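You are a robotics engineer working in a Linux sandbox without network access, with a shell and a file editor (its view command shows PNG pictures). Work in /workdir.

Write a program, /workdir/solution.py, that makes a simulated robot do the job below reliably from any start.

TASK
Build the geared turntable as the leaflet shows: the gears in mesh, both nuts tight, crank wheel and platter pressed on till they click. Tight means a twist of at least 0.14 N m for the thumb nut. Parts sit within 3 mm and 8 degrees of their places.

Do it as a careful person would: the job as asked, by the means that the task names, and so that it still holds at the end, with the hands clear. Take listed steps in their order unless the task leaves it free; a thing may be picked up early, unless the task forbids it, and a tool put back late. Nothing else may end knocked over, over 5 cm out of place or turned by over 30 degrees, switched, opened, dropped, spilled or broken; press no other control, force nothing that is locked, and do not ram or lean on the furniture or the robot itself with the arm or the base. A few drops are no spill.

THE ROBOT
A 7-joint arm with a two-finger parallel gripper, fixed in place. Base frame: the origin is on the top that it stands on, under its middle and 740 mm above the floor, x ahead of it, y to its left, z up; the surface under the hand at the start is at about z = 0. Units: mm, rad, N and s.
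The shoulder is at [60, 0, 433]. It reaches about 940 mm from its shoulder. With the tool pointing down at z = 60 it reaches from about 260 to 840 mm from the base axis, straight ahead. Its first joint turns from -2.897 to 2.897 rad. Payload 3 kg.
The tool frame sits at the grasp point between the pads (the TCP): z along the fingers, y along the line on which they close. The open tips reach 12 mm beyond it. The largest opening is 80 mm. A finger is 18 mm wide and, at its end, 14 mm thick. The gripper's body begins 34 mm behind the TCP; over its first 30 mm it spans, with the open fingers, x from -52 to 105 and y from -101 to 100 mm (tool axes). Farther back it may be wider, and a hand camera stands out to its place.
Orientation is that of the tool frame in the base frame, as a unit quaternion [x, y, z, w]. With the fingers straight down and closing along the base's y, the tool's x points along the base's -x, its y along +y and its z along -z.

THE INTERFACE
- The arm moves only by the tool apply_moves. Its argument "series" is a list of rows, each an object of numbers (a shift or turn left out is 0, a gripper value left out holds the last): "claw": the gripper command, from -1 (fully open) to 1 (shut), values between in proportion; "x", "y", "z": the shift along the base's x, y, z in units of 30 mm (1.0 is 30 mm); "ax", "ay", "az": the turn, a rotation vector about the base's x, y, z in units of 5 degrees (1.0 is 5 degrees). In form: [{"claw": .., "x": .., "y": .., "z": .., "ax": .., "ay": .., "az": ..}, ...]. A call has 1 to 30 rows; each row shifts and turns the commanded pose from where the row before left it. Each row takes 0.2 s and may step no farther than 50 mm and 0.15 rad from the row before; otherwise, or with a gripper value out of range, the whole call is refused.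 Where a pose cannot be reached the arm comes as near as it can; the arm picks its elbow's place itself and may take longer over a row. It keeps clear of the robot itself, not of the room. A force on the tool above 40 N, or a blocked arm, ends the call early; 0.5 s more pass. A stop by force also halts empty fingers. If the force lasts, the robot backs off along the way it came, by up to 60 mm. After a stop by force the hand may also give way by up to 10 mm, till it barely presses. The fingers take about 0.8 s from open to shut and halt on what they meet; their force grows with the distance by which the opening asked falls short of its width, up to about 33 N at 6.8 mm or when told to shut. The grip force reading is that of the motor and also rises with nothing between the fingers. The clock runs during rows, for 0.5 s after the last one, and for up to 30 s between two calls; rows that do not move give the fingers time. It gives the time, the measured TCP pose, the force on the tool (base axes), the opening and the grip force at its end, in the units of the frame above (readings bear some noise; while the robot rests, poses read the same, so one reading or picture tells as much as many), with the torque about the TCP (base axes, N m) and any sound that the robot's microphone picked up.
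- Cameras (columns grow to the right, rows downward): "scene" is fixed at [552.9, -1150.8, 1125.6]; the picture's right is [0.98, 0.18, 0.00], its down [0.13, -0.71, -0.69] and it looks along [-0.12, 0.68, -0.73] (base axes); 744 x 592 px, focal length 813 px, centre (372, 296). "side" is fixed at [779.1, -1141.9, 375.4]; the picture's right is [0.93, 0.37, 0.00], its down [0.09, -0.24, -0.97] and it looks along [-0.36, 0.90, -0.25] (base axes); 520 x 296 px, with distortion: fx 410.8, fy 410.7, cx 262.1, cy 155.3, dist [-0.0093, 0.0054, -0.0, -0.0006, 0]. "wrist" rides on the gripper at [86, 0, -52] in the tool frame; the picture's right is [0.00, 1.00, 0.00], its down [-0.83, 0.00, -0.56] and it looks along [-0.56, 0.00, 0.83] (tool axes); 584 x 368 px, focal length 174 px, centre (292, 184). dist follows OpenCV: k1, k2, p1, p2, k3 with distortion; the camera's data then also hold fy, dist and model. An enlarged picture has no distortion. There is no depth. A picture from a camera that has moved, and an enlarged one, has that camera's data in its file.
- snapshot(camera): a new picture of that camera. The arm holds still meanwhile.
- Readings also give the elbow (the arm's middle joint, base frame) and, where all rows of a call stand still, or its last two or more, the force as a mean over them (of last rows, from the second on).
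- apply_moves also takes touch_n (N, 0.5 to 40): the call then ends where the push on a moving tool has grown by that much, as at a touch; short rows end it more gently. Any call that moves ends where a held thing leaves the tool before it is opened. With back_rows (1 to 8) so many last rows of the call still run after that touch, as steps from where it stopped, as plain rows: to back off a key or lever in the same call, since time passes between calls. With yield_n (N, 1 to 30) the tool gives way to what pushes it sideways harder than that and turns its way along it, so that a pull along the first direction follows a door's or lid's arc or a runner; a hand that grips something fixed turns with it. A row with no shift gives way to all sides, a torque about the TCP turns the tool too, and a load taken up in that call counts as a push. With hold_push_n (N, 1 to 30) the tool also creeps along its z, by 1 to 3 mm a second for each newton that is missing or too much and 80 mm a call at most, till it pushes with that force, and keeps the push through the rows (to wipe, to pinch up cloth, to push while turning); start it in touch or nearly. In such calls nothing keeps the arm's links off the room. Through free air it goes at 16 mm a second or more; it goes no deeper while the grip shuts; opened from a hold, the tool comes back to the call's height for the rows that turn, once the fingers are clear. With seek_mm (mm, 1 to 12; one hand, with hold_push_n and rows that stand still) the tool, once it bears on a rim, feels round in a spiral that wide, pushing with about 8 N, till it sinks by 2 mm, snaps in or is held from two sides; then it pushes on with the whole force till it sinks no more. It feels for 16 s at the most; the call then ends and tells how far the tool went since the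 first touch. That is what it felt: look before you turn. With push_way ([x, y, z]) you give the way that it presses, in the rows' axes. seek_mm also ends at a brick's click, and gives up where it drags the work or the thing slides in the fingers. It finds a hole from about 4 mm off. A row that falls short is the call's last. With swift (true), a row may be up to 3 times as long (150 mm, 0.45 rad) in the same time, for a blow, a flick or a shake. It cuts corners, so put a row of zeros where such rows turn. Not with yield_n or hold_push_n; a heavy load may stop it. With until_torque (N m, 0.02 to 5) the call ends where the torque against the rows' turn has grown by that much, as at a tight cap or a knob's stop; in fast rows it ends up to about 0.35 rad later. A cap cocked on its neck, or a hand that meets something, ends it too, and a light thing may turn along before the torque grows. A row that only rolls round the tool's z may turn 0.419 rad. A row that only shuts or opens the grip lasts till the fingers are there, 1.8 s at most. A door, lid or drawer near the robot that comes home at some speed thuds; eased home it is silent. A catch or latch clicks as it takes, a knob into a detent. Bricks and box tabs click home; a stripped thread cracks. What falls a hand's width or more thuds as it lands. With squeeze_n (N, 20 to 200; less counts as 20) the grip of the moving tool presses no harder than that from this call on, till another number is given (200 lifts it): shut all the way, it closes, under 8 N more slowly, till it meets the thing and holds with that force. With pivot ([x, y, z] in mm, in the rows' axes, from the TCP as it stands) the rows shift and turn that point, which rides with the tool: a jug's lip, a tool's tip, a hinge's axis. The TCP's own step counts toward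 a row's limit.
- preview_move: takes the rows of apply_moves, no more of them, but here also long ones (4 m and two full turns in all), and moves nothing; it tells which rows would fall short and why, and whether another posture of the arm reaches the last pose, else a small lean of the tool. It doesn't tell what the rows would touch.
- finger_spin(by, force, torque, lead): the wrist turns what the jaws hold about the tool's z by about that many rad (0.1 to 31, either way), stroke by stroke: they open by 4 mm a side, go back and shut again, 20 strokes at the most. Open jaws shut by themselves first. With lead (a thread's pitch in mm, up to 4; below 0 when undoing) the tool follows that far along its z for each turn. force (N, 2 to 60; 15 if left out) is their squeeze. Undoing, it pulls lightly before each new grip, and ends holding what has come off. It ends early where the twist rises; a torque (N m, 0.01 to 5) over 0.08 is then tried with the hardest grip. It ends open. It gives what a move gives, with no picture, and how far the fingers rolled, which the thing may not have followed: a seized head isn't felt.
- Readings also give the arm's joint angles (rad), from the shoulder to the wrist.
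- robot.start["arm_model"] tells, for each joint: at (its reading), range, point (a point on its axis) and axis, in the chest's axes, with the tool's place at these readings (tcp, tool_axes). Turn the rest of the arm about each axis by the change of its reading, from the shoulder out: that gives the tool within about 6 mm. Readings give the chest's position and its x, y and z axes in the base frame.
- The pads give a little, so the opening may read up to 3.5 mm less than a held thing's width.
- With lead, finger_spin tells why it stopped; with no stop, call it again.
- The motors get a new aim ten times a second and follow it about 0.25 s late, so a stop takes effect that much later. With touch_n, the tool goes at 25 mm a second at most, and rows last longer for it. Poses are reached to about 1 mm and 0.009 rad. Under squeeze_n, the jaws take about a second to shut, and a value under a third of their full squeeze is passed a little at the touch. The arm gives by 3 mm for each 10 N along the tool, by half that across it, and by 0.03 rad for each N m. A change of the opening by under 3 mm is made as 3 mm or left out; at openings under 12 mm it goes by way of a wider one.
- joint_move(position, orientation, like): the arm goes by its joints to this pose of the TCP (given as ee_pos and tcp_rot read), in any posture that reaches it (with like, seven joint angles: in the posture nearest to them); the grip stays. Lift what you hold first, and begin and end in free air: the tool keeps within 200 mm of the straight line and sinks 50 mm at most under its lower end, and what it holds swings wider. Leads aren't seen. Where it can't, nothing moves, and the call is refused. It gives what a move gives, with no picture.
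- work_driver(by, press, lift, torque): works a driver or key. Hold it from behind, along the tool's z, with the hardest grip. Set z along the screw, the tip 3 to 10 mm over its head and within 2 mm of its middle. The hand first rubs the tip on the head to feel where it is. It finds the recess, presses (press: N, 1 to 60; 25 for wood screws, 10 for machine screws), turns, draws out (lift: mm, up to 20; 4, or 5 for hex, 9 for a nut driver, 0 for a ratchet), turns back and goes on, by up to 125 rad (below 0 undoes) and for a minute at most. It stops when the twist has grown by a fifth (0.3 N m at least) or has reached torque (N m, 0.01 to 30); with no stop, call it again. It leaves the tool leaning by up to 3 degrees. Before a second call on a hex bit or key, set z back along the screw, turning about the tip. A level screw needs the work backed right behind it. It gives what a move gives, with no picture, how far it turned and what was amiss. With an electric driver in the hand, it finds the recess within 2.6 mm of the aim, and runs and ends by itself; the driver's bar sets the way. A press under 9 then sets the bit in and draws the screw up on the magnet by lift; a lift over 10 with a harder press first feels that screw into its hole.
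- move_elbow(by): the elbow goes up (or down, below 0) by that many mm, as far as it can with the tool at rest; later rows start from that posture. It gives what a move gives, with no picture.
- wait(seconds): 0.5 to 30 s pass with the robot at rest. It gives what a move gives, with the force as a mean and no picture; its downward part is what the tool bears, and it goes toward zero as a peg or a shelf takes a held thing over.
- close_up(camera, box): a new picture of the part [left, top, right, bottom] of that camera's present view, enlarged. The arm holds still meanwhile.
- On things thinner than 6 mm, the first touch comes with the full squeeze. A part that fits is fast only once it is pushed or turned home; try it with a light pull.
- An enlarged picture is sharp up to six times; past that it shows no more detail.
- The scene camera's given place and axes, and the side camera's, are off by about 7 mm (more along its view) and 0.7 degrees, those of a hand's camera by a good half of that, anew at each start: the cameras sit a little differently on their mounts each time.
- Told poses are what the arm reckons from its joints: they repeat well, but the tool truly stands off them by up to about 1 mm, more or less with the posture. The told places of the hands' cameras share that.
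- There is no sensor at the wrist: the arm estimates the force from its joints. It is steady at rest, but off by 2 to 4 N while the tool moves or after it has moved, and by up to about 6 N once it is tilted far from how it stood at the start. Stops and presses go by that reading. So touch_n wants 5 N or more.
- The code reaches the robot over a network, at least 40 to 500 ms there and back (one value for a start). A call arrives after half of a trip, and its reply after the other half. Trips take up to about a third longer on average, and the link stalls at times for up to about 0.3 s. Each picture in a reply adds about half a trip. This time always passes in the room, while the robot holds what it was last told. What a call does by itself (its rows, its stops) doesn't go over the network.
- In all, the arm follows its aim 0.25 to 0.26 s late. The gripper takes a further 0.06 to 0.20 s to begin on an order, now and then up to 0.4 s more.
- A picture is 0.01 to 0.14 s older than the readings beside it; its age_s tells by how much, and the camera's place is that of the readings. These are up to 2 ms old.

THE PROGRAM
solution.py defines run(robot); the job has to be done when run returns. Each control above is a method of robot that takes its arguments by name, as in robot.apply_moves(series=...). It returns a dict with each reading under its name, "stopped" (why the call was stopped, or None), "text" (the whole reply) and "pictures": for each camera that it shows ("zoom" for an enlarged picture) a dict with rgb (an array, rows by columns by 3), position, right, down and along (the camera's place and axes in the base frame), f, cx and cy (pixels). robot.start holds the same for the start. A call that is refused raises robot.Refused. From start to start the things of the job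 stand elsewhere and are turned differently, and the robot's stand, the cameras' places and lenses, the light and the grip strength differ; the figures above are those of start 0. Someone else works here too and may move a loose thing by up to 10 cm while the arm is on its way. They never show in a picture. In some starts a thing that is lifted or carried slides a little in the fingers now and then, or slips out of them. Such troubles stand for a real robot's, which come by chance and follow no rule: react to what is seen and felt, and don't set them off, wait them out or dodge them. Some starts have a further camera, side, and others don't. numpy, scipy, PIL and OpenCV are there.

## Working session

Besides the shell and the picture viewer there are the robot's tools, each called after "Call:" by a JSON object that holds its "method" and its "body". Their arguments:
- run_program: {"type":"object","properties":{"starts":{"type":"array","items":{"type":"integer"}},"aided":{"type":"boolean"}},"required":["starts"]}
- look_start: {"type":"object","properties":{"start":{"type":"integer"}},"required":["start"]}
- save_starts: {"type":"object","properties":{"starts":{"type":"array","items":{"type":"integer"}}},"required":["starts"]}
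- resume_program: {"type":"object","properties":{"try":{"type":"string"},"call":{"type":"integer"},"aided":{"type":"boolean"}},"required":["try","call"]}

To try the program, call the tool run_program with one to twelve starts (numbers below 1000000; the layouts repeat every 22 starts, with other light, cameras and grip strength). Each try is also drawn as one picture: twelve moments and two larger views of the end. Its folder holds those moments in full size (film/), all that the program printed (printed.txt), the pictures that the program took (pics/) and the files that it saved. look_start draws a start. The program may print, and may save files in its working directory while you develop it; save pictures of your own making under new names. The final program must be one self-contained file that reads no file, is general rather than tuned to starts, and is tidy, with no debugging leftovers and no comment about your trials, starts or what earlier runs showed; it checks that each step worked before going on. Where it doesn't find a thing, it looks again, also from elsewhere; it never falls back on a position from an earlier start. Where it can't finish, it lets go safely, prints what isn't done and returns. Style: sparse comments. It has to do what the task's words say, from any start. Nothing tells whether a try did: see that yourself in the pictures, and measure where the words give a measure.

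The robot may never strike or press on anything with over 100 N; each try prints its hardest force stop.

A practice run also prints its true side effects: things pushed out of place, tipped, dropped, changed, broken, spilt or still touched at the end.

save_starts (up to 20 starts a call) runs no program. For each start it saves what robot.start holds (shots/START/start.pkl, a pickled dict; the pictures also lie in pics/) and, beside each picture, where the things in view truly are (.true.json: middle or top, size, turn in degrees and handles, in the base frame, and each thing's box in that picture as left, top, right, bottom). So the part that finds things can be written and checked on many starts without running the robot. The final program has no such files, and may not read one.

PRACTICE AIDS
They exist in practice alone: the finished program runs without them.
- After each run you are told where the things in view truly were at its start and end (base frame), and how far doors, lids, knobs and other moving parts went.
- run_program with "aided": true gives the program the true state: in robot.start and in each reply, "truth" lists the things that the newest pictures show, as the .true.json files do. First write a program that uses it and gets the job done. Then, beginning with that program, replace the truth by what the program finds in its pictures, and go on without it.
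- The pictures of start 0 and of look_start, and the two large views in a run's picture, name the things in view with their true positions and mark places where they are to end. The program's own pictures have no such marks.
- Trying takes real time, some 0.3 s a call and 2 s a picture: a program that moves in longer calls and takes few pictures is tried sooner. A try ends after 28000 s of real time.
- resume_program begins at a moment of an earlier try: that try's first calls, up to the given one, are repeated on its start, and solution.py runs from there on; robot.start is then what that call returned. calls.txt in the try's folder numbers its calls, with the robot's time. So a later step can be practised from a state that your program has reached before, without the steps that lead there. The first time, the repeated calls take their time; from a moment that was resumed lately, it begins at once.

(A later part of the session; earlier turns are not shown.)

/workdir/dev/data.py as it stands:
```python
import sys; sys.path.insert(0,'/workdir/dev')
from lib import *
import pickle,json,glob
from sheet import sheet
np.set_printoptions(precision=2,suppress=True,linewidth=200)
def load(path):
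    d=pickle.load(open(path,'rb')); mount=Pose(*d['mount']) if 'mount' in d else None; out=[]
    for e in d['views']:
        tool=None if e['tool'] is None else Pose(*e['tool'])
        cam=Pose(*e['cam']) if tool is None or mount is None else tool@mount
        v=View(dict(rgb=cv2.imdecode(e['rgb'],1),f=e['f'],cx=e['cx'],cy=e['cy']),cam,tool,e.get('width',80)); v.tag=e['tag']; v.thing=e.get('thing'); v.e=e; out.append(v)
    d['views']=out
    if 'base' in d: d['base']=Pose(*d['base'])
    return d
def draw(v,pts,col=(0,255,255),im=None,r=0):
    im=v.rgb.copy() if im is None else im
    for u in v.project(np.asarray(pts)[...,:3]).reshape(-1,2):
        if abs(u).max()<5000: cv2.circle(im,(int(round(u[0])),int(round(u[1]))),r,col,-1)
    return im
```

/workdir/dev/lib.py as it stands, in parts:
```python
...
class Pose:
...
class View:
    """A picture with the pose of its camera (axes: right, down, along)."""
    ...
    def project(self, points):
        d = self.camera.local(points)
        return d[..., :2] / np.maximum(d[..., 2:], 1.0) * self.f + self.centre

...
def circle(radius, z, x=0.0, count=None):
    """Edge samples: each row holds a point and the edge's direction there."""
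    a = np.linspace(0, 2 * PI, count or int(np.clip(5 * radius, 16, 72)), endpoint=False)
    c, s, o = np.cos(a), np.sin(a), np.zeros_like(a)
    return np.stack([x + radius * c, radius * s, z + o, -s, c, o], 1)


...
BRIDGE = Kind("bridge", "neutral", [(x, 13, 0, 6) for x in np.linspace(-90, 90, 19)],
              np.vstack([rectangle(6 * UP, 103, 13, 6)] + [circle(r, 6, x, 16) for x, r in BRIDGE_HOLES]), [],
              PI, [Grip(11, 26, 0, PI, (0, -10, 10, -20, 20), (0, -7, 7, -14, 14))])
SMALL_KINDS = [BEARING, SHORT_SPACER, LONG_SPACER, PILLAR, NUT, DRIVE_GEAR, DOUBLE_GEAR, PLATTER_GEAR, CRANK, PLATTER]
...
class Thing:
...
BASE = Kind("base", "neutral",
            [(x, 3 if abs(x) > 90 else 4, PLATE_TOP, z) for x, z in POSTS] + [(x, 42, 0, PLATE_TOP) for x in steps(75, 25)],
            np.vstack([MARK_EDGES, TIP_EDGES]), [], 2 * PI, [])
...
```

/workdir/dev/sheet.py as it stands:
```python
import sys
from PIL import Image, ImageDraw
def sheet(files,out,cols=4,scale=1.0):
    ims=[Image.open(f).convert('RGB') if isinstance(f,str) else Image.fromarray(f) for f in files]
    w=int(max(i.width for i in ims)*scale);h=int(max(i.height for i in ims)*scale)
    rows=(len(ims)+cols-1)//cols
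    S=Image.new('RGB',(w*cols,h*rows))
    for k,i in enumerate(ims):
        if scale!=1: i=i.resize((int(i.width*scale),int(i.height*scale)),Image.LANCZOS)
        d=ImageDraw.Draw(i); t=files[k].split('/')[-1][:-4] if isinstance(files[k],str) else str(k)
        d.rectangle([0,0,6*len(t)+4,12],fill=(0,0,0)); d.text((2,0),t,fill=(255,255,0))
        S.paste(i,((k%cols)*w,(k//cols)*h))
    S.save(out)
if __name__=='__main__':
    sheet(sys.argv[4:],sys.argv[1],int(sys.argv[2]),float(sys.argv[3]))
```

```bash
cd /workdir && for s in 0 1; do echo == $s; grep -v "  hand\|  base\|  lower\|  press" runs/027_start$s/log.txt | cut -c1-210 | head -48; done
```

```text
== 0
[49 c41 v18] CAL [ 3.93 -0.86  0.55] [-1.68  4.27  6.15] base [ 481.53 -226.35    0.36] ax[   0.    0. 1000.] yaw-45.1
[71 c73 v44] SURVEY leaflet [582.26 -28.02   0.  ] n=15 crawh:0.72 plage:0.82 douge:0.82 plapl:0.90 thunu:0.70 douge:0.77 thunu:0.79 lonsp:0.81 thrbe:0.69 bribr:0.75 shosp:0.88 drige:0.67 thrbe:0.77 pilpi:0.81 
[78 c81 v47] LINEUP thrust bearing [ 480.63 -413.48    0.03] ax[   0.    0. 1000.] yaw0.0 m0.76 lean0 plainTrue Terr[ 0.6 -0.5 -0.5] yaw-3 tilt0
[107 c100 v52]    line/lower apply_moves stopped in row 4: the force on the tool changed by as much as was asked; the commanded pos {} p[ 443.1 -188.    50.8] F[ 0.1 -1.2  1.6] w18.1
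[139 c122 v54] INSPECT thrust bearing [-0.07  0.3   5.89] yaw-45.2 m0.72 Terr[ 0.7 -0.3  0.8] yaw20 tilt0
[150 c128 v54]    line/lower apply_moves stopped in row 3: the force on the tool changed by as much as was asked; the commanded pos {} p[ 442.7 -187.5   29.2] F[-0.7 -1.5  2.8] w16.7
[166 c141 v56] INSPECT thrust bearing [ 0.19  0.32 -0.  ] yaw-45.0 m0.74 Terr[ 0.6 -0.4  0.9] yaw21 tilt0
[172 c149 v59] LINEUP thrust bearing [ 555.92 -379.39    0.05] ax[   0.    0. 1000.] yaw0.0 m0.78 lean0 plainTrue Terr[ 0.9 -0.4 -0.5] yaw-173 tilt0
[204 c170 v64]    line/lower apply_moves stopped in row 4: the force on the tool changed by as much as was asked; the commanded pos {} p[ 468.7 -213.3   63.3] F[-0.5  0.4 -0.8] w17.7
[244 c198 v66] INSPECT thrust bearing [0.17 0.08 0.57] yaw-44.9 m0.73 Terr[0.8 0.3 0.4] yaw-160 tilt1
[249 c207 v70] LINEUP short spacer [365.05 -83.77   0.07] ax[   0.    0. 1000.] yaw0.0 m0.88 lean0 plainTrue Terr[1.1 0.2 0.1] yaw49 tilt0
[283 c226 v75]    line/lower apply_moves stopped in row 24: the force on the tool changed by as much as was asked; the commanded po {} p[ 493.5 -238.4   28.6] F[-0.38 -0.78  3.36] w12.7
[292 c234 v77] INSPECT short spacer [-0.27  0.04 -0.34] yaw-45.1 m0.88 Terr[ 0.6 -0.4  0. ] yaw32 tilt0
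[298 c242 v80] LINEUP long spacer [ 658.28 -406.35   -0.02] ax[   0.    0. 1000.] yaw0.0 m0.88 lean0 plainTrue Terr[ 1.3 -0.4 -0.5] yaw14 tilt0
[336 c267 v87] INSPECT long spacer [-0.13  0.25 -0.09] yaw-45.0 m0.82 Terr[ 0.6 -0.2  0.8] yaw16 tilt0
[342 c275 v90] LINEUP drive gear [325.96  25.14   0.04] ax[   0.    0. 1000.] yaw35.5 m0.77 lean0 plainTrue Terr[ 1.   0.1 -0.5] yaw-24 tilt0
[387 c305 v97] INSPECT drive gear [ 0.06 -0.   -0.33] yaw5.9 m0.81 Terr[ 1.3 -0.1  0.5] yaw-54 tilt0
[392 c312 v99] LINEUP double gear [ 311.53 -362.29   -0.13] ax[   0.    0. 1000.] yaw13.0 m0.85 lean0 plainTrue Terr[ 0.5 -0.3 -0.6] yaw-77 tilt0
[420 c331 v103] TROUBLE the part has moved in the fingers @check_hold<thread_on<build<run<<module><_run_code<_run_module_as_main
[429 c338 v103]    line/set_aside apply_moves stopped in row 3: the force on the tool changed by as much as was asked; the commanded pos {} p[ 367.5 -310.5   24.5] F[-1.4  0.8  2.1] w26.2
[432 c340 v103] ASIDE
[438 c348 v108] RECOVERED
[443 c352 v110] INSPECT double gear None
[449 c360 v113] LINEUP double gear [ 367.97 -310.9     0.22] ax[   0.    0. 1000.] yaw23.6 m0.84 lean0 plainTrue Terr[ 1.   0.1 -0.3] yaw-66 tilt0
[498 c393 v120] INSPECT double gear [0.1  0.01 0.89] yaw-18.9 m0.76 Terr[ 0.9 -0.1  0.4] yaw-49 tilt0
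[504 c400 v122] LINEUP double gear [ 299.62 -121.58   -0.1 ] ax[   0.    0. 1000.] yaw11.8 m0.82 lean0 plainTrue Terr[ 0.6 -0.6 -0.6] yaw-78 tilt0
[546 c429 v129] INSPECT double gear [-0.09 -0.33 -0.16] yaw-17.8 m0.78 Terr[ 0.4 -0.2  0.3] yaw-78 tilt0
[552 c436 v131] LINEUP platter gear [ 229.48 -285.83   -0.11] ax[   0.    0. 1000.] yaw44.2 m0.84 lean0 plainTrue Terr[ 0.5 -0.8 -0.6] yaw164 tilt0
[594 c465 v138] INSPECT platter gear [-0.01  0.35  0.3 ] yaw12.6 m0.80 Terr[0.8 0.4 0.8] yaw-167 tilt0
[599 c473 v141] LINEUP pillar [ 605.03 -370.81    0.01] ax[   0.    0. 1000.] yaw0.0 m0.90 lean0 plainTrue Terr[ 1.  -0.8 -0.5] yaw149 tilt0
[641 c499 v148] INSPECT pillar [ 0.05 -0.38 -0.67] yaw-45.0 m0.72 Terr[ 0.8 -0.7 -0.2] yaw151 tilt0
[647 c507 v151] LINEUP pillar [ 696.94 -319.97    0.02] ax[   0.    0. 1000.] yaw0.0 m0.91 lean0 plainTrue Terr[ 0.9  0.  -0.5] yaw-110 tilt0
[687 c532 v158] INSPECT pillar [ 0.17 -0.43 -0.11] yaw-45.1 m0.69 Terr[0.4 0.1 0.4] yaw-113 tilt0
[692 c539 v160] LINEUP bridge [ 597.22 -165.59   12.22] ax[   0.    0. 1000.] yaw-35.0 m0.76 lean0 plainTrue Terr[0.2 0.4 0.2] yaw-35 tilt0
[716 c555 v165]    line/lower apply_moves stopped in row 5: the force on the tool changed by as much as was asked; the commanded pos {} p[ 480.2 -228.9   74.3] F[-1.1 -1.2  0.3] w25.4
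[730 c565 v169]    line/lower apply_moves stopped in row 7: the force on the tool changed by as much as was asked; the commanded pos {} p[ 476.3 -224.9   74.2] F[0.04 0.58 7.63] w25.4
[732 c566 v169] TROUBLE the bridge does not find its post @thread_on<build<run<<module><_run_code<_run_module_as_main
[741 c572 v169]    line/set_aside apply_moves stopped in row 4: the force on the tool changed by as much as was asked; the commanded pos {} p[ 475.8 -478.8   12.9] F[-0.8 -0.7  0.3] w25.4
[744 c574 v169] ASIDE
[750 c580 v172] RECOVERED
[755 c584 v174] INSPECT bridge None
[761 c592 v177] LINEUP bridge [ 475.56 -478.58    0.18] ax[   0.    0. 1000.] yaw-65.3 m0.81 lean0 plainTrue Terr[ 0.6 -0.6  0.2] yaw-65 tilt0
[793 c612 v182]    line/lower apply_moves stopped in row 6: the force on the tool changed by as much as was asked; the commanded pos {} p[ 479.5 -227.2   68.6] F[-0.3  0.2  1.1] w25.1
[810 c625 v184] INSPECT bridge None
[850 c656 v197] TROUBLE no bridge is to be seen @find<line_up<pick<fetch<build<run<<module><_run_code<_run_module_as_main
[862 c666 v199] RECOVERED
[866 c670 v201] INSPECT bridge None
[905 c701 v214] TROUBLE no bridge is to be seen @find<line_up<pick<fetch<build<run<<module><_run_code<_run_module_as_main
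== 1
[4 c4 v0]    overlook/locate_base move_elbow None {'out of reach, approached as far as the arm can': 'row 1'} p[ 537.9 -211.1  310.2] F[ 0.2 -1.4  0.6] w80.0
[40 c42 v18] CAL [-0.38  0.2   1.93] [ 3.   -0.39  3.81] base [ 516.1  -190.84   -0.  ] ax[   0.    0. 1000.] yaw-45.0
[55 c69 v39] SURVEY leaflet [690.34  -1.62   0.  ] n=13 crawh:0.82 plapl:0.80 douge:0.75 douge:0.75 shosp:0.77 bribr:0.73 thunu:0.70 lonsp:0.69 drige:0.64 thunu:0.69 plage:0.79 pilpi:0.69 pilpi:0.79
[77 c96 v53]    overlook/find move_elbow None {'out of reach, approached as far as the arm can': 'row 1'} p[ 477.2 -431.2  310. ] F[-0.6 -0.4 -0.2] w80.0
[83 c107 v59] LINEUP thrust bearing [ 822.45 -195.86    0.03] ax[   0.    0. 1000.] yaw0.0 m0.82 lean10 plainFalse Terr[ 0.4  0.1 -0.5] yaw-132 tilt0
[106 c124 v62] ASIDE
[109 c130 v64] LINEUP thrust bearing [ 658.55 -332.34   -0.02] ax[   0.    0. 1000.] yaw-14.0 m0.82 lean0 plainTrue Terr[ 0.5 -0.3 -0.5] yaw-143 tilt0
[140 c155 v69]    line/lower apply_moves stopped in row 4: the force on the tool changed by as much as was asked; the commanded pos {} p[ 477.1 -152.    50.8] F[ 0.2 -1.4  2.2] w16.6
[167 c177 v71] INSPECT thrust bearing [0.   0.24 0.29] yaw-44.8 m0.74 Terr[-0.5  0.2 -0.2] yaw157 tilt0
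[189 c204 v85]    overlook/find move_elbow None {'out of reach, approached as far as the arm can': 'row 1'} p[ 477.7 -429.7  309.9] F[-1.3 -1.4  0.1] w80.0
[204 c227 v102] TROUBLE no thrust bearing is to be seen @find<line_up<pick<fetch<build<run<<module><_run_code<_run_module_as_main
[214 c241 v108] RECOVERED
[218 c245 v110] INSPECT thrust bearing None
[254 c294 v141] TROUBLE no thrust bearing is to be seen @find<line_up<pick<fetch<build<run<<module><_run_code<_run_module_as_main
[264 c308 v147] RECOVERED
[268 c312 v149] INSPECT thrust bearing None
[304 c360 v179] TROUBLE no thrust bearing is to be seen @find<line_up<pick<fetch<build<run<<module><_run_code<_run_module_as_main
[314 c374 v185] RECOVERED
[319 c378 v187] INSPECT thrust bearing None
[354 c426 v217] TROUBLE no thrust bearing is to be seen @find<line_up<pick<fetch<build<run<<module><_run_code<_run_module_as_main
[364 c439 v222] RECOVERED
[368 c443 v224] INSPECT thrust bearing None
[404 c492 v255] TROUBLE no thrust bearing is to be seen @find<line_up<pick<fetch<build<run<<module><_run_code<_run_module_as_main
[414 c506 v261] RECOVERED
[418 c510 v263] INSPECT thrust bearing None
[454 c558 v293] TROUBLE no thrust bearing is to be seen @find<line_up<pick<fetch<build<run<<module><_run_code<_run_module_as_main
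[463 c572 v299] RECOVERED
[467 c576 v301] INSPECT thrust bearing None
[503 c625 v332] TROUBLE no thrust bearing is to be seen @find<line_up<pick<fetch<build<run<<module><_run_code<_run_module_as_main
[513 c639 v338] RECOVERED
[517 c643 v340] INSPECT thrust bearing None
[553 c692 v371] TROUBLE no thrust bearing is to be seen @find<line_up<pick<fetch<build<run<<module><_run_code<_run_module_as_main
[563 c706 v377] RECOVERED
[567 c710 v379] INSPECT thrust bearing None
[603 c760 v411] TROUBLE no thrust bearing is to be seen @find<line_up<pick<fetch<build<run<<module><_run_code<_run_module_as_main
[613 c774 v417] RECOVERED
[617 c778 v419] INSPECT thrust bearing None
[639 c806 v434]    overlook/find move_elbow None {'out of reach, approached as far as the arm can': 'row 1'} p[ 478.2 -430.   309.8] F[ 0.1 -1.2 -0.2] w80.0
[654 c830 v452] TROUBLE no thrust bearing is to be seen @find<line_up<pick<fetch<build<run<<module><_run_code<_run_module_as_main
[664 c843 v457] RECOVERED
[664 c843 v457] TROUBLE the thrust bearing does not get to its seat @build<run<<module><_run_code<_run_module_as_main
```

```bash
cd /workdir && grep "c1[0-2][0-9] v5\|c3[123][0-9] v10[0-3]\|c5[3-6][0-9] v16\|c6[012][0-9] v1[78]" runs/027_start0/log.txt | cut -c1-200; python3 - <<'E'
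import sys; sys.path.insert(0,'dev')
from data import *
d=load('runs/027_start0/data.pkl'); V=d['views']
d1=load('runs/027_start1/data.pkl'); W=d1['views']
print([(i,v.tag) for i,v in enumerate(W[:56]) if v.tag=='scan'])
ims=[V[i].rgb for i in (100,101,102,163,164,167,168,183)]+[v.rgb for v in W[:56] if v.tag=='scan'][:8]
sheet(ims,'/tmp/a.png',4,0.8)
E
```

```text
[107 c100 v52]    line/lower apply_moves stopped in row 4: the force on the tool changed by as much as was asked; the commanded pos {} p[ 443.1 -188.    50.8] F[ 0.1 -1.2  1.6] w18.1
[107 c100 v52]   lower 10: 27.8 F3
[129 c114 v52]   press 10.0: 0.2 F19/32
[139 c121 v53]   base [ 0.5 -0.3] -0.17 m0.56
[139 c122 v54] INSPECT thrust bearing [-0.07  0.3   5.89] yaw-45.2 m0.72 Terr[ 0.7 -0.3  0.8] yaw20 tilt0
[150 c128 v54]    line/lower apply_moves stopped in row 3: the force on the tool changed by as much as was asked; the commanded pos {} p[ 442.7 -187.5   29.2] F[-0.7 -1.5  2.8] w16.7
[150 c128 v54]   lower 10: 5.9 F0
[412 c325 v101]   hand [-0.43 -0.17 20.58] ax[    4.     6. -1000.] yaw97.2 m0.83 was [-0.3   0.   20.56] w26.4 Terr[ 0.7 -0.5 -0.2] yaw-77 tilt0
[415 c327 v102]   hand [-0.57 -0.13 20.65] ax[    6.     4. -1000.] yaw97.2 m0.79 was [-0.43 -0.17 20.58] w26.4 Terr[ 1.1 -0.4  0.2] yaw-77 tilt0
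[420 c331 v103]   hand [-2.08 -0.6  20.75] ax[  38.   -8. -999.] yaw97.7 m0.03 was [-0.43 -0.17 20.58] w26.2 Terr[ 1.1 -1.8  4.3] yaw-49 tilt1
[420 c331 v103] TROUBLE the part has moved in the fingers @check_hold<thread_on<build<run<<module><_run_code<_run_module_as_main
[429 c338 v103]    line/set_aside apply_moves stopped in row 3: the force on the tool changed by as much as was asked; the commanded pos {} p[ 367.5 -310.5   24.5] F[-1.4  0.8  2.1] w26.2
[692 c539 v160] LINEUP bridge [ 597.22 -165.59   12.22] ax[   0.    0. 1000.] yaw-35.0 m0.76 lean0 plainTrue Terr[0.2 0.4 0.2] yaw-35 tilt0
[705 c547 v162]   hand [ 0.63  0.01 10.1 ] ax[    5.     0. -1000.] yaw-179.9 m0.74 was [ 0.47  0.   10.11] w25.4 Terr[-0.1 -0.2  0.7] yaw-35 tilt0
[708 c549 v163]   hand [ 0.65 -0.03 10.05] ax[    5.     0. -1000.] yaw-179.8 m0.69 was [ 0.63  0.01 10.1 ] w25.4 Terr[ 0.1 -0.2  1.2] yaw-35 tilt0
[711 c552 v164]   hand [ 0.64  0.02 10.08] ax[    5.    -5. -1000.] yaw-179.9 m0.75 was [ 0.63  0.01 10.1 ] w25.4 Terr[0.  0.2 0.8] yaw-45 tilt0
[711 c553 v165]   base [-0.04 -2.77] 0.17 m0.75
[716 c555 v165]    line/lower apply_moves stopped in row 5: the force on the tool changed by as much as was asked; the commanded pos {} p[ 480.2 -228.9   74.3] F[-1.1 -1.2  0.3] w25.4
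[716 c555 v165]   lower 61: 3.2 F1
[718 c557 v166]   hand [0.66 0.04 9.99] ax[    7.    -7. -1000.] yaw-179.9 m0.74 was [ 0.63  0.01 10.1 ] w25.4 Terr[-0.1  0.1  0.4] yaw-45 tilt0
[718 c558 v167]   base [-2.45  0.24] -0.09 m0.67
[723 c560 v167]   lower 61: 3.2 F6
[725 c562 v168]   hand [0.63 0.04 9.98] ax[    8.    -9. -1000.] yaw-179.9 m0.73 was [ 0.63  0.01 10.1 ] w25.4 Terr[ 0.5 -0.2  1.1] yaw-45 tilt0
[725 c563 v169]   base [-3.39 -0.13] 0.00 m0.61
[730 c565 v169]    line/lower apply_moves stopped in row 7: the force on the tool changed by as much as was asked; the commanded pos {} p[ 476.3 -224.9   74.2] F[0.04 0.58 7.63] w25.4
[730 c565 v169]   lower 61: 3.1 F8
[732 c566 v169] TROUBLE the bridge does not find its post @thread_on<build<run<<module><_run_code<_run_module_as_main
[776 c601 v180]   hand [-0.01  0.01 12.69] ax[    1.    -0. -1000.] yaw-179.6 m0.74 was [ 0.21 -0.02 12.56] w25.1 Terr[ 0.4 -0.1  0.7] yaw-65 tilt0
[780 c604 v181]   hand [ 0.21 -0.01 12.53] ax[    0.    -2. -1000.] yaw-179.6 m0.75 was [ 0.21 -0.02 12.56] w25.1 Terr[0.8 0.3 0.6] yaw-45 tilt0
[780 c605 v182]   base [ 0.33 -1.62] -0.33 m0.69
[791 c611 v182]   lower 61: 1.3 F4
[793 c612 v182]    line/lower apply_moves stopped in row 6: the force on the tool changed by as much as was asked; the commanded pos {} p[ 479.5 -227.2   68.6] F[-0.3  0.2  1.1] w25.1
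[793 c612 v182]   lower 45: 11.0 F2
[801 c617 v182]   press 45.0: 10.1 F23/22
[810 c624 v183]   base [-0.82  1.42] 0.32 m0.51
[810 c625 v184] INSPECT bridge Nonebash:  3580 Killed                     python3 - <<'E'
import sys; sys.path.insert(0,'dev')
from data import *
d=load('runs/027_start0/data.pkl'); V=d['views']
d1=load('runs/027_start1/data.pkl'); W=d1['views']
print([(i,v.tag) for i,v in enumerate(W[:56]) if v.tag=='scan'])
ims=[V[i].rgb for i in (100,101,102,163,164,167,168,183)]+[v.rgb for v in W[:56] if v.tag=='scan'][:8]
sheet(ims,'/tmp/a.png',4,0.8)
E
```

View /tmp/a.png

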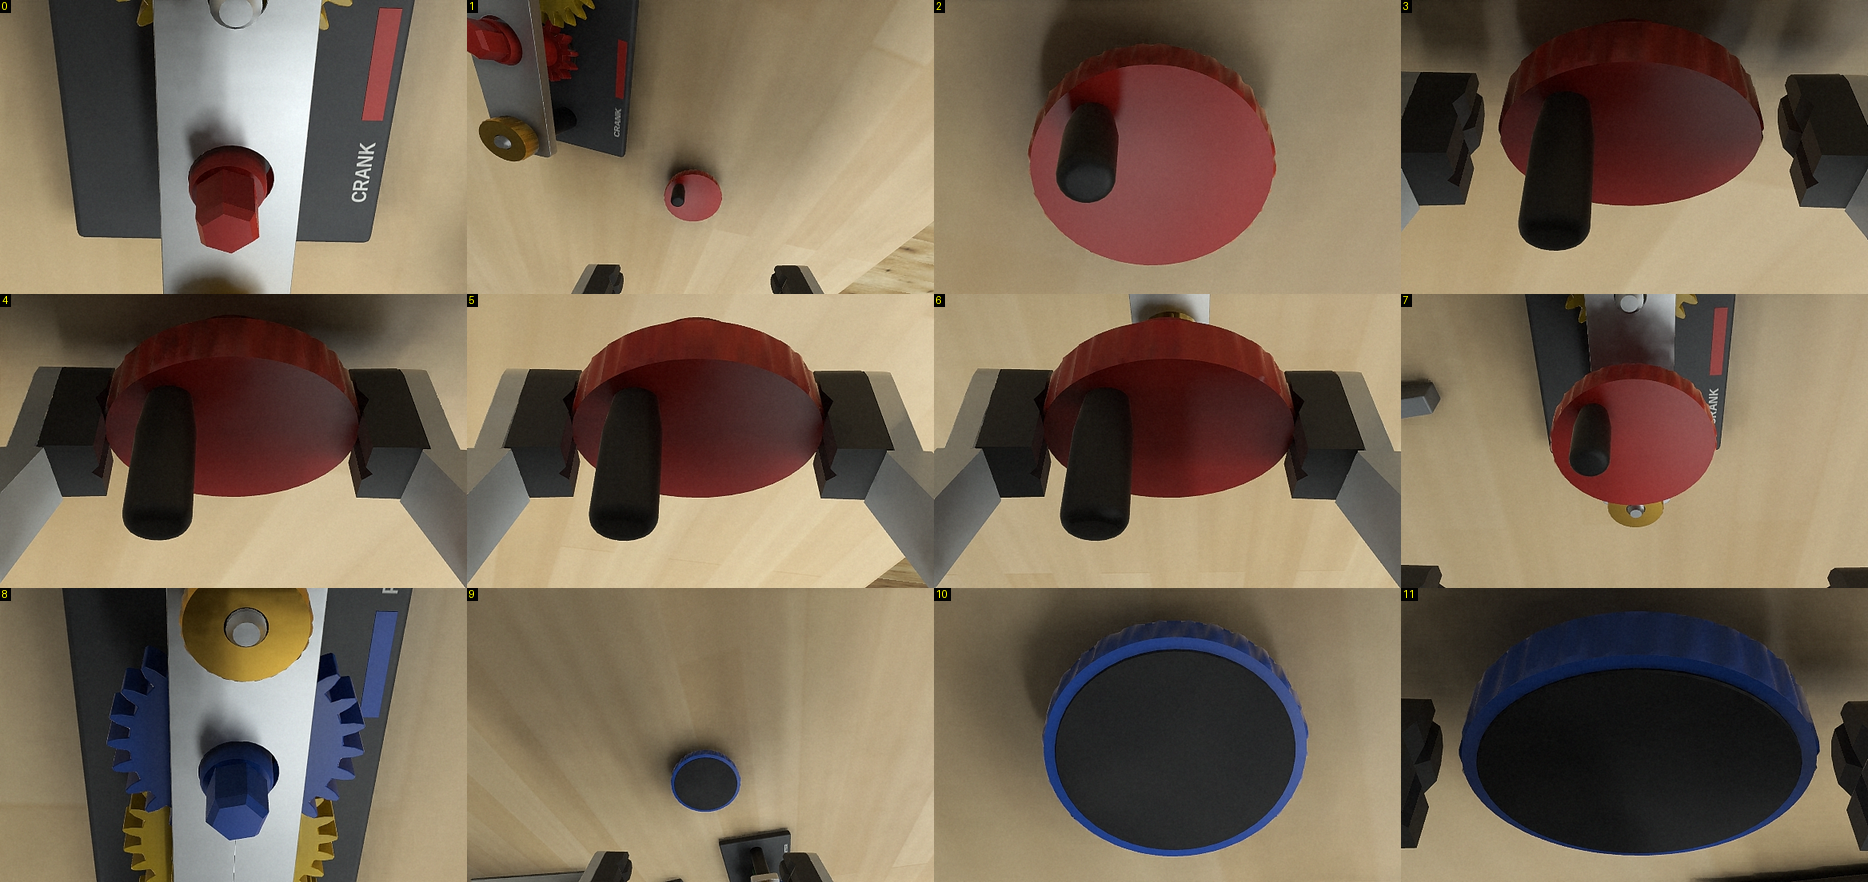

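```bash
cd /workdir && free -m | head -2; cat > dev/data.py <<'E'
import sys; sys.path.insert(0,'/workdir/dev')
from lib import *
import pickle,json,glob
from sheet import sheet
np.set_printoptions(precision=2,suppress=True,linewidth=200)
K={k.name:k for k in SMALL_KINDS+[BRIDGE]}
class Lazy:
    def __init__(s,es,mount): s.es,s.mount=es,mount
    def __len__(s): return len(s.es)
    def tags(s,*t): return [i for i,e in enumerate(s.es) if e['tag'] in t]
    def __getitem__(s,i):
        e=s.es[i]; mount=s.mount
        tool=None if e['tool'] is None else Pose(*e['tool'])
        cam=Pose(*e['cam']) if tool is None or mount is None else tool@mount
        v=View(dict(rgb=cv2.imdecode(e['rgb'],1),f=e['f'],cx=e['cx'],cy=e['cy']),cam,tool,e.get('width',80)); v.tag=e['tag']; v.e=e; v.truth=e.get('truth')
        v.held=e.get('held') and Thing(K[e['held'][0]],Pose(*e['held'][1:]))
        v.base=e.get('base') and Thing(BASE,Pose(*e['base'])); v.built=[Thing(K[n],Pose(p,R)) for n,p,R in e.get('built',[])]
        return v
def load(path):
    if not path.endswith('.pkl'): path='/workdir/runs/'+path+'/data.pkl'
    d=pickle.load(open(path,'rb')); d['views']=Lazy(d['views'],Pose(*d['mount']) if 'mount' in d else None)
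    if d.get('base'): d['base']=Pose(*d['base'])
    return d
def draw(v,pts,col=(0,255,255),im=None,r=0):
    im=v.rgb.copy() if im is None else im
    for u in v.project(np.asarray(pts)[...,:3]).reshape(-1,2):
        if abs(u).max()<5000: cv2.circle(im,(int(round(u[0])),int(round(u[1]))),r,col,-1)
    return im
E
python3 - <<'E'
import sys; sys.path.insert(0,'dev')
from data import *
V=load('027_start0')['views']; W=load('027_start1')['views']
print(W.tags('scan')[:12])
ims=[V[i].rgb for i in (100,101,102,163,164,167,168,183)]+[W[i].rgb for i in W.tags('scan')[:8]]
sheet(ims,'/tmp/a.png',4,0.8)
E
```

```text
               total        used        free      shared  buff/cache   available
Mem:            3984         271        3802          13          69        3713
[18, 33, 36, 39, 43, 44, 47, 50, 53, 57, 62, 71]
```

View /tmp/a.png

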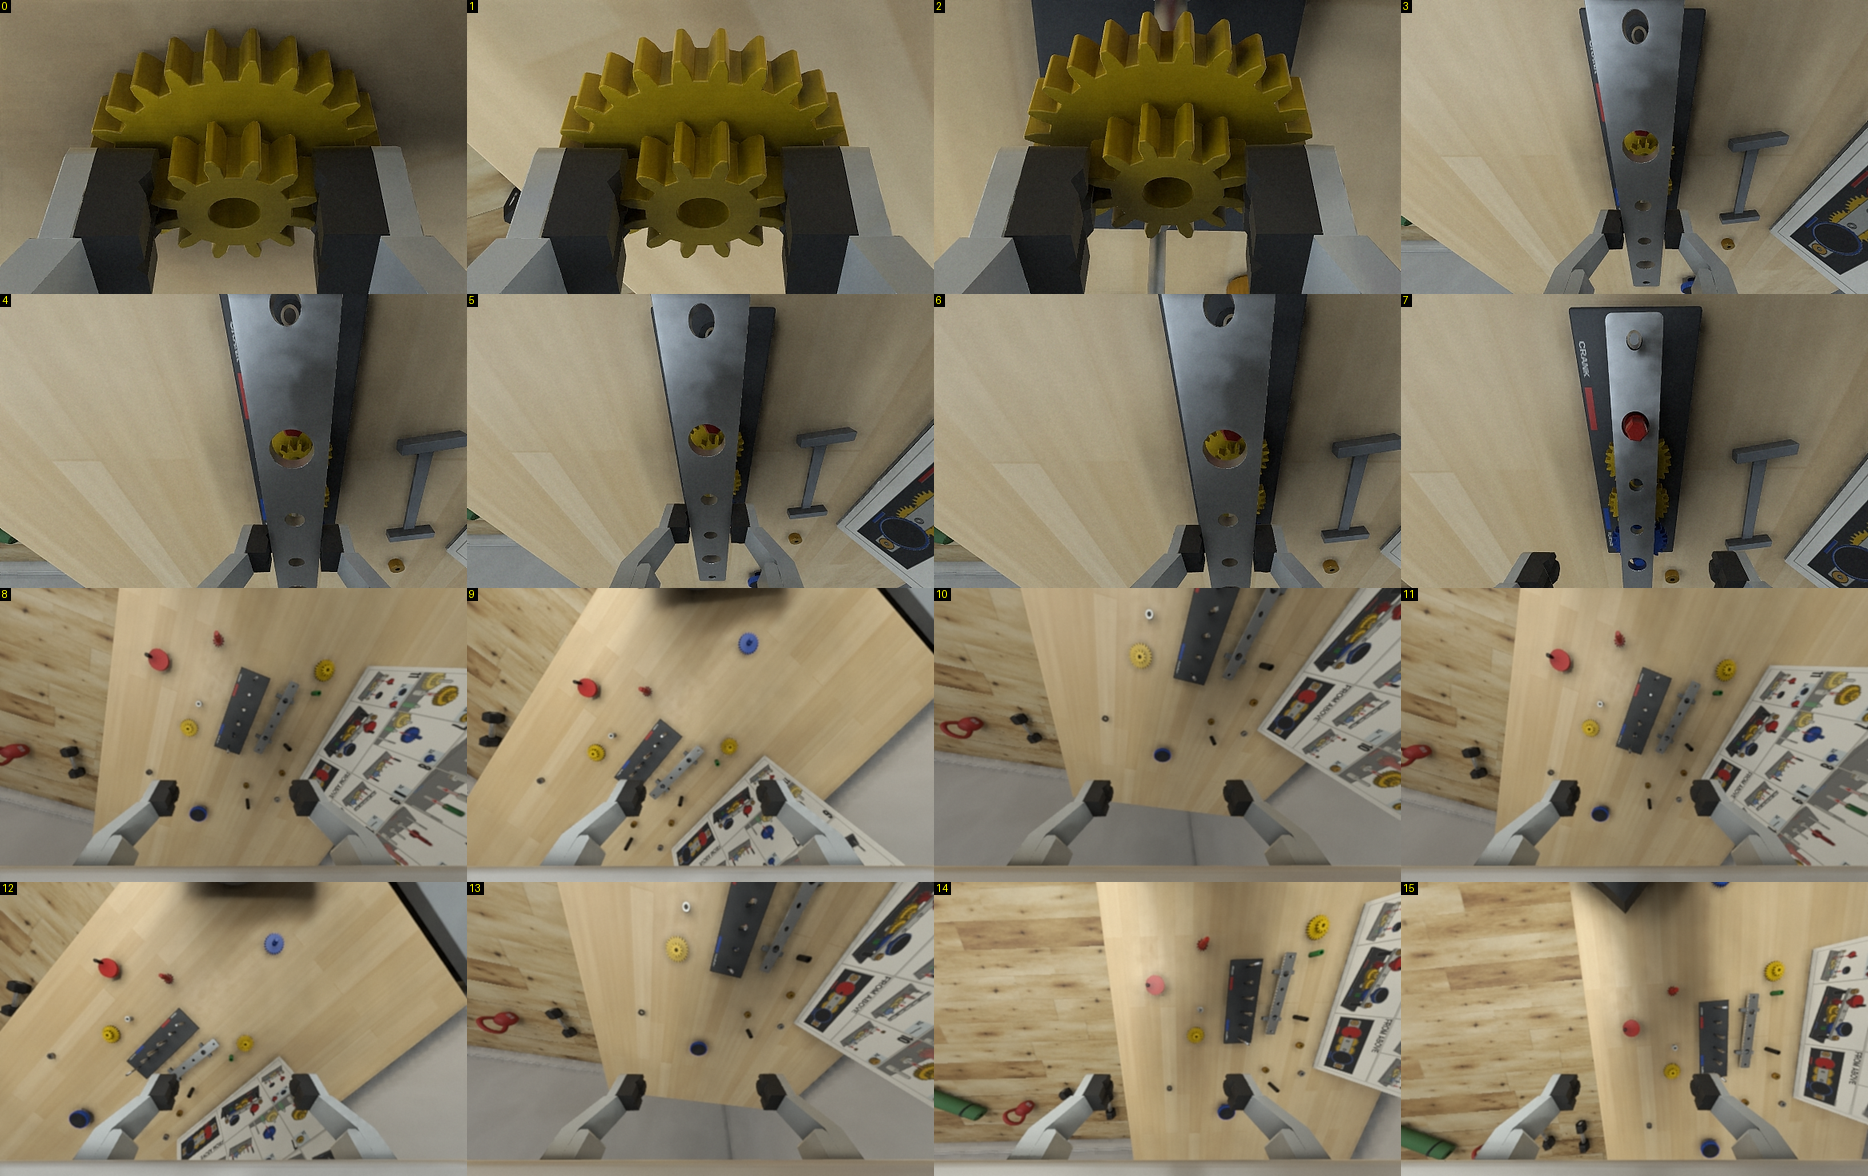

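```bash
cd /workdir && for s in 3 5; do echo == $s; grep -v "  hand\|  base\|  lower\|  press\|line/lower\|LINEUP.*lean0\|INSPECT.*Terr" runs/027_start$s/log.txt | cut -c1-230 | head -36; done; grep -h "  hand" runs/027_start[35]/log.txt | awk '{print}' | grep -v "m0.[6-9]" | cut -c1-200
```

```text
== 3
[42 c41 v18] CAL [ 0.95  0.01 -1.48] [ 3.31 -0.65  3.32] base [ 515.94 -190.23   -0.61] ax[   0.    0. 1000.] yaw-44.9
[60 c73 v44] SURVEY leaflet [ 745.67 -134.65    0.  ] n=15 crawh:0.75 plapl:0.80 plage:0.76 douge:0.77 bribr:0.72 thrbe:0.82 thunu:0.76 thrbe:0.69 thunu:0.79 lonsp:0.69 douge:0.78 pilpi:0.76 drige:0.61 pilpi:0.73 shosp:0.86
[132 c133 v57] TROUBLE the thrust bearing is no longer there @pick<fetch<build<run<<module><_run_code<_run_module_as_main
[144 c147 v63] RECOVERED
[149 c151 v65] INSPECT thrust bearing None
[223 c215 v77] LINEUP short spacer [ 781.13 -291.02    0.  ] ax[   0.    0. 1000.] yaw0.0 m0.88 lean5 plainFalse Terr[-0.9  1.   0. ] yaw-63 tilt0
[246 c232 v80] ASIDE
[289 c272 v93] LINEUP long spacer [ 734.64 -402.58   -0.15] ax[   0.    0. 1000.] yaw0.0 m0.80 lean10 plainFalse Terr[-0.4  0.4 -0.7] yaw34 tilt0
[312 c289 v96] ASIDE
[384 c380 v121] TROUBLE the drive gear does not stay in view @line_up<pick<fetch<build<run<<module><_run_code<_run_module_as_main
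[398 c389 v121]    overlook/locate_base move_elbow None {'out of reach, approached as far as the arm can': 'row 1'} p[ 530.5 -188.8  309.6] F[ 0.3 -0.3  0.2] w79.9
[398 c393 v125] RECOVERED
[402 c397 v127] INSPECT drive gear None
[511 c506 v157] LINEUP double gear [252.71  33.64  -0.15] ax[   0.    0. 1000.] yaw2.9 m0.83 lean15 plainFalse Terr[-0.3  0.6 -0.6] yaw153 tilt0
[539 c525 v160] ASIDE
[777 c711 v217]    drive_home/build finger_spin the grip shut on nothing {'heard': 'thud, thud', 'fingers rolled': 2.094, 'strokes': 2} p[ 448.7 -122.7   74. ] F[ 0.47 -2.02  0.78] w5.0
[786 c720 v219] INSPECT thumb nut None
[879 c746 v226]    drive_home/build finger_spin None {'fingers rolled': 17.802, 'strokes': 7} p[ 448.6 -122.    67. ] F[ 0.79 -2.44 -0.86] w29.8
[948 c747 v226]    drive_home/build finger_spin None {'fingers rolled': 18.85, 'strokes': 7} p[ 447.4 -122.7   63.2] F[-0.28 -0.61  0.55] w29.8
[1011 c748 v226]    drive_home/build finger_spin None {'fingers rolled': 10.455, 'strokes': 7} p[ 447.4 -122.1   63. ] F[ 0.14 -1.11 -0.23] w29.8
[1035 c749 v226]    drive_home/build finger_spin the twist at the wrist rose to the torque asked for {'fingers rolled': 1.466, 'strokes': 4} p[ 447.5 -122.    62.5] F[ 0.29 -1.64  0.76] w29.8
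[1042 c762 v226] TROUBLE there is no clear way @travel<inspect<build<run<<module><_run_code<_run_module_as_main
[1052 c776 v226] TROUBLE there is no clear way @travel<overlook<locate_base<recover<build<run<<module><_run_code<_run_module_as_main
== 5
[40 c41 v18] CAL [ 0.41 -3.   -4.16] [-11.27  -2.23  -1.81] base [499.97 128.35   0.06] ax[   0.    0. 1000.] yaw-0.1
[57 c73 v44] SURVEY leaflet [540.78 339.     0.  ] n=15 plage:0.82 crawh:0.79 douge:0.81 thrbe:0.86 plapl:0.87 drige:0.71 thunu:0.68 thrbe:0.85 bribr:0.75 thunu:0.78 lonsp:0.78 douge:0.78 pilpi:0.80 shosp:0.74 pilpi:0.80
[232 c228 v80] TROUBLE the long spacer is no longer there @pick<fetch<build<run<<module><_run_code<_run_module_as_main
[243 c242 v86] RECOVERED
[247 c246 v88] INSPECT long spacer None
[674 c571 v179]    drive_home/build finger_spin None {'fingers rolled': 18.151, 'strokes': 7} p[407.  128.8  66.3] F[ 2.27  0.04 -0.1 ] w29.9
[734 c572 v179]    drive_home/build finger_spin None {'fingers rolled': 15.708, 'strokes': 6} p[407.1 127.9  63.8] F[ 1.72 -0.43 -0.33] w29.9
[767 c573 v179]    drive_home/build finger_spin the twist at the wrist rose to the torque asked for {'fingers rolled': 3.927, 'strokes': 4} p[406.5 127.2  62.9] F[ 1.28  1.46 -0.23] w29.9
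[825 c606 v181]    stroke/tighten apply_moves stopped in row 2: the torque grew by the amount asked; the commanded pose is now the measu {} p[408.  127.3  62.8] F[ 2.  -0.9 -0.5] w18.7
[829 c610 v181]    stroke/tighten apply_moves stopped in row 2: the torque grew by the amount asked; the commanded pose is now the measu {} p[407.  127.6  62.9] F[ 1.7  2.6 -0.3] w18.7
[831 c612 v181]   TIGHT True
[845 c627 v185] TROUBLE the thumb nut can't be reached @plan<line_up<pick<fetch<build<run<<module><_run_code<_run_module_as_main
[857 c637 v187] RECOVERED
[860 c641 v189] INSPECT thumb nut None
[866 c648 v191] TROUBLE the thumb nut can't be reached @plan<line_up<pick<fetch<build<run<<module><_run_code<_run_module_as_main
[878 c658 v193] RECOVERED
[881 c662 v195] INSPECT thumb nut None
[887 c669 v197] TROUBLE the thumb nut can't be reached @plan<line_up<pick<fetch<build<run<<module><_run_code<_run_module_as_main
[900 c678 v197]    overlook/locate_base move_elbow None {'out of reach, approached as far as the arm can': 'row 1'} p[507.  136.6 309.8] F[ 1.3  0.1 -0.4] w79.9
[900 c680 v199] RECOVERED
[904 c684 v201] INSPECT thumb nut None
[904 c684 v201] TROUBLE the thumb nut can't be reached @plan<line_up<pick<fetch<build<run<<module><_run_code<_run_module_as_main
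[915 c694 v203] RECOVERED
[918 c698 v205] INSPECT thumb nut None
[918 c698 v205] TROUBLE the thumb nut can't be reached @plan<line_up<pick<fetch<build<run<<module><_run_code<_run_module_as_main
[930 c709 v208] RECOVERED
[933 c713 v210] INSPECT thumb nut None
[933 c713 v210] TROUBLE the thumb nut can't be reached @plan<line_up<pick<fetch<build<run<<module><_run_code<_run_module_as_main
[944 c723 v212] RECOVERED
[948 c727 v214] INSPECT thumb nut None
[948 c727 v214] TROUBLE the thumb nut can't be reached @plan<line_up<pick<fetch<build<run<<module><_run_code<_run_module_as_main
[959 c737 v216] RECOVERED
[962 c741 v218] INSPECT thumb nut None
[962 c741 v218] TROUBLE the thumb nut can't be reached @plan<line_up<pick<fetch<build<run<<module><_run_code<_run_module_as_main
[974 c751 v220] RECOVERED
[977 c755 v222] INSPECT thumb nut None
```

```bash
cd /workdir && grep "c1[23][0-9] v5\|c3[2-8][0-9] v1[012]\|c6[89][0-9] v2\|c7[0-6][0-9] v2" runs/027_start3/log.txt | cut -c1-190;  grep "c2[12][0-9] v" runs/027_start5/log.txt | cut -c1-190; python3 - <<'E'
import sys; sys.path.insert(0,'dev')
from data import *
V=load('027_start3')['views']; W=load('027_start5')['views']
print([(i,V.es[i]['tag']) for i in range(103,122)])
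ims=[V[i].rgb for i in (55,56,105,106,107,108,215,216)]+[W[i].rgb for i in (78,79,184,185)]
sheet(ims,'/tmp/a.png',4,0.8)
E
```

```text
[118 c120 v53] INSPECT thrust bearing [0.19 0.31 0.21] yaw-44.8 m0.70 Terr[-0.7  0.9  0.1] yaw88 tilt1
[123 c128 v56] LINEUP thrust bearing [ 515.13 -352.     -0.08] ax[   0.    0. 1000.] yaw0.0 m0.75 lean0 plainTrue Terr[ 0.1  1.  -0.6] yaw-66 tilt0
[132 c133 v57] TROUBLE the thrust bearing is no longer there @pick<fetch<build<run<<module><_run_code<_run_module_as_main
[348 c320 v105] INSPECT long spacer [-0.11 -0.11 -0.42] yaw-44.8 m0.85 Terr[-0.3  1.2  0.1] yaw32 tilt0
[384 c380 v121] TROUBLE the drive gear does not stay in view @line_up<pick<fetch<build<run<<module><_run_code<_run_module_as_main
[398 c389 v121]    overlook/locate_base move_elbow None {'out of reach, approached as far as the arm can': 'row 1'} p[ 530.5 -188.8  309.6] F[ 0.3 -0.3  0.2] w79.9
[730 c685 v209]   base [-0.46  0.95] 1.04 m0.52
[730 c686 v210] INSPECT bridge [ 0.09 -0.23  0.06] yaw-45.1 m0.62 Terr[-0.2  1.3  0.1] yaw-45 tilt0
[734 c693 v212] LINEUP thumb nut [ 398.03 -257.56   -0.11] ax[   0.    0. 1000.] yaw0.0 m0.72 lean0 plainTrue Terr[ 0.   1.4 -0.6] yaw3 tilt0
[744 c700 v214]   hand [-1.12  0.07 14.78] ax[   -6.     5. -1000.] yaw119.1 m0.83 was [-1.    0.   14.76] w19.0 Terr[ 0.5  0.7 -1.6] yaw3 tilt0
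[747 c702 v215]   hand [-0.88  0.03 14.69] ax[  -14.     9. -1000.] yaw119.1 m0.79 was [-1.12  0.07 14.78] w19.0 Terr[ 0.3  0.7 -0.8] yaw3 tilt0
[750 c705 v216]   hand [-0.62  0.01 14.52] ax[  -17.     9. -1000.] yaw119.1 m0.75 was [-1.12  0.07 14.78] w19.0 Terr[-0.1  1.  -1.2] yaw19 tilt0
[750 c706 v217]   base [-1.09  0.72] 0.48 m0.38
[756 c709 v217]    line/lower apply_moves stopped in row 5: the force on the tool changed by as much as was asked; the commanded pos {} p[ 448.5 -122.7   77. ] F[-0.2 -0.8 -0.1] w19.0
[756 c709 v217]   lower 61: 1.2 F-1
[757 c710 v217]    line/lower apply_moves stopped in row 4: the force on the tool changed by as much as was asked; the commanded pos {} p[ 448.5 -122.8   77. ] F[-0.6 -0.7  0.4] w19.0
[757 c710 v217]   lower 50.5: 11.7 F-0
[777 c711 v217]    drive_home/build finger_spin the grip shut on nothing {'heard': 'thud, thud', 'fingers rolled': 2.094, 'strokes': 2} p[ 448.7 -122.7   74. ] F[ 0.47 -2.02  0.78] w5.0
[786 c719 v218]   base [-0.95 -0.19] -1.00 m0.43
[786 c720 v219] INSPECT thumb nut None
[792 c727 v221] LINEUP thumb nut [ 518.52 -413.54   -0.11] ax[   0.    0. 1000.] yaw0.0 m0.71 lean0 plainTrue Terr[ 0.5  0.5 -0.6] yaw27 tilt0
[803 c735 v223]   hand [-0.38  0.09 14.74] ax[   -1.     1. -1000.] yaw105.8 m0.83 was [-0.32  0.   14.72] w18.8 Terr[-0.  -0.2 -1.6] yaw27 tilt0
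[806 c737 v224]   hand [-0.26  0.07 14.72] ax[   -6.     2. -1000.] yaw105.8 m0.76 was [-0.38  0.09 14.74] w18.8 Terr[ 0.3 -0.1 -0.8] yaw27 tilt0
[809 c740 v225]   hand [-0.22  0.06 14.68] ax[   -7.     3. -1000.] yaw105.8 m0.74 was [-0.38  0.09 14.74] w18.8 Terr[ 0.6  0.8 -1.4] yaw56 tilt0
[809 c741 v226]   base [-0.17  0.58] 0.31 m0.35
[815 c744 v226]   lower 61: -0.6 F1
[817 c745 v226]    line/lower apply_moves stopped in row 7: the force on the tool changed by as much as was asked; the commanded pos {} p[ 449.9 -121.5   70.2] F[-0.6 -1.5  1.3] w18.8
[817 c745 v226]   lower 50.5: 5.0 F1
[879 c746 v226]    drive_home/build finger_spin None {'fingers rolled': 17.802, 'strokes': 7} p[ 448.6 -122.    67. ] F[ 0.79 -2.44 -0.86] w29.8
[948 c747 v226]    drive_home/build finger_spin None {'fingers rolled': 18.85, 'strokes': 7} p[ 447.4 -122.7   63.2] F[-0.28 -0.61  0.55] w29.8
[1011 c748 v226]    drive_home/build finger_spin None {'fingers rolled': 10.455, 'strokes': 7} p[ 447.4 -122.1   63. ] F[ 0.14 -1.11 -0.23] w29.8
[1035 c749 v226]    drive_home/build finger_spin the twist at the wrist rose to the torque asked for {'fingers rolled': 1.466, 'strokes': 4} p[ 447.5 -122.    62.5] F[ 0.29 -1.64  0.76] w29.
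[1042 c762 v226] TROUBLE there is no clear way @travel<inspect<build<run<<module><_run_code<_run_module_as_main
[218 c213 v75]   base [-0.15  0.04] -0.08 m0.53
[218 c214 v76] INSPECT short spacer [-0.23  0.19  0.16] yaw-0.1 m0.85 Terr[ 0.1 -1.4  0.2] yaw105 tilt0
[222 c222 v79] LINEUP long spacer [557.75  31.91  -0.07] ax[   0.    0. 1000.] yaw0.0 m0.88 lean0 plainTrue Terr[-0.3 -1.1 -0.6] yaw63 tilt0
[232 c228 v80] TROUBLE the long spacer is no longer there @pick<fetch<build<run<<module><_run_code<_run_module_as_main
[(103, 'follow_base'), (104, 'inspect'), (105, 'scan'), (106, 'line_up'), (107, 'scan'), (108, 'line_up'), (109, 'scan'), (110, 'line_up'), (111, 'scan'), (112, 'line_up'), (113, 'scan'), (114, 'line_up'), (115, 'scan'), (116, 'line_up'), (117, 'scan'), (118, 'line_up'), (119, 'scan'), (120, 'line_up'), (121, 'locate_base')]
```

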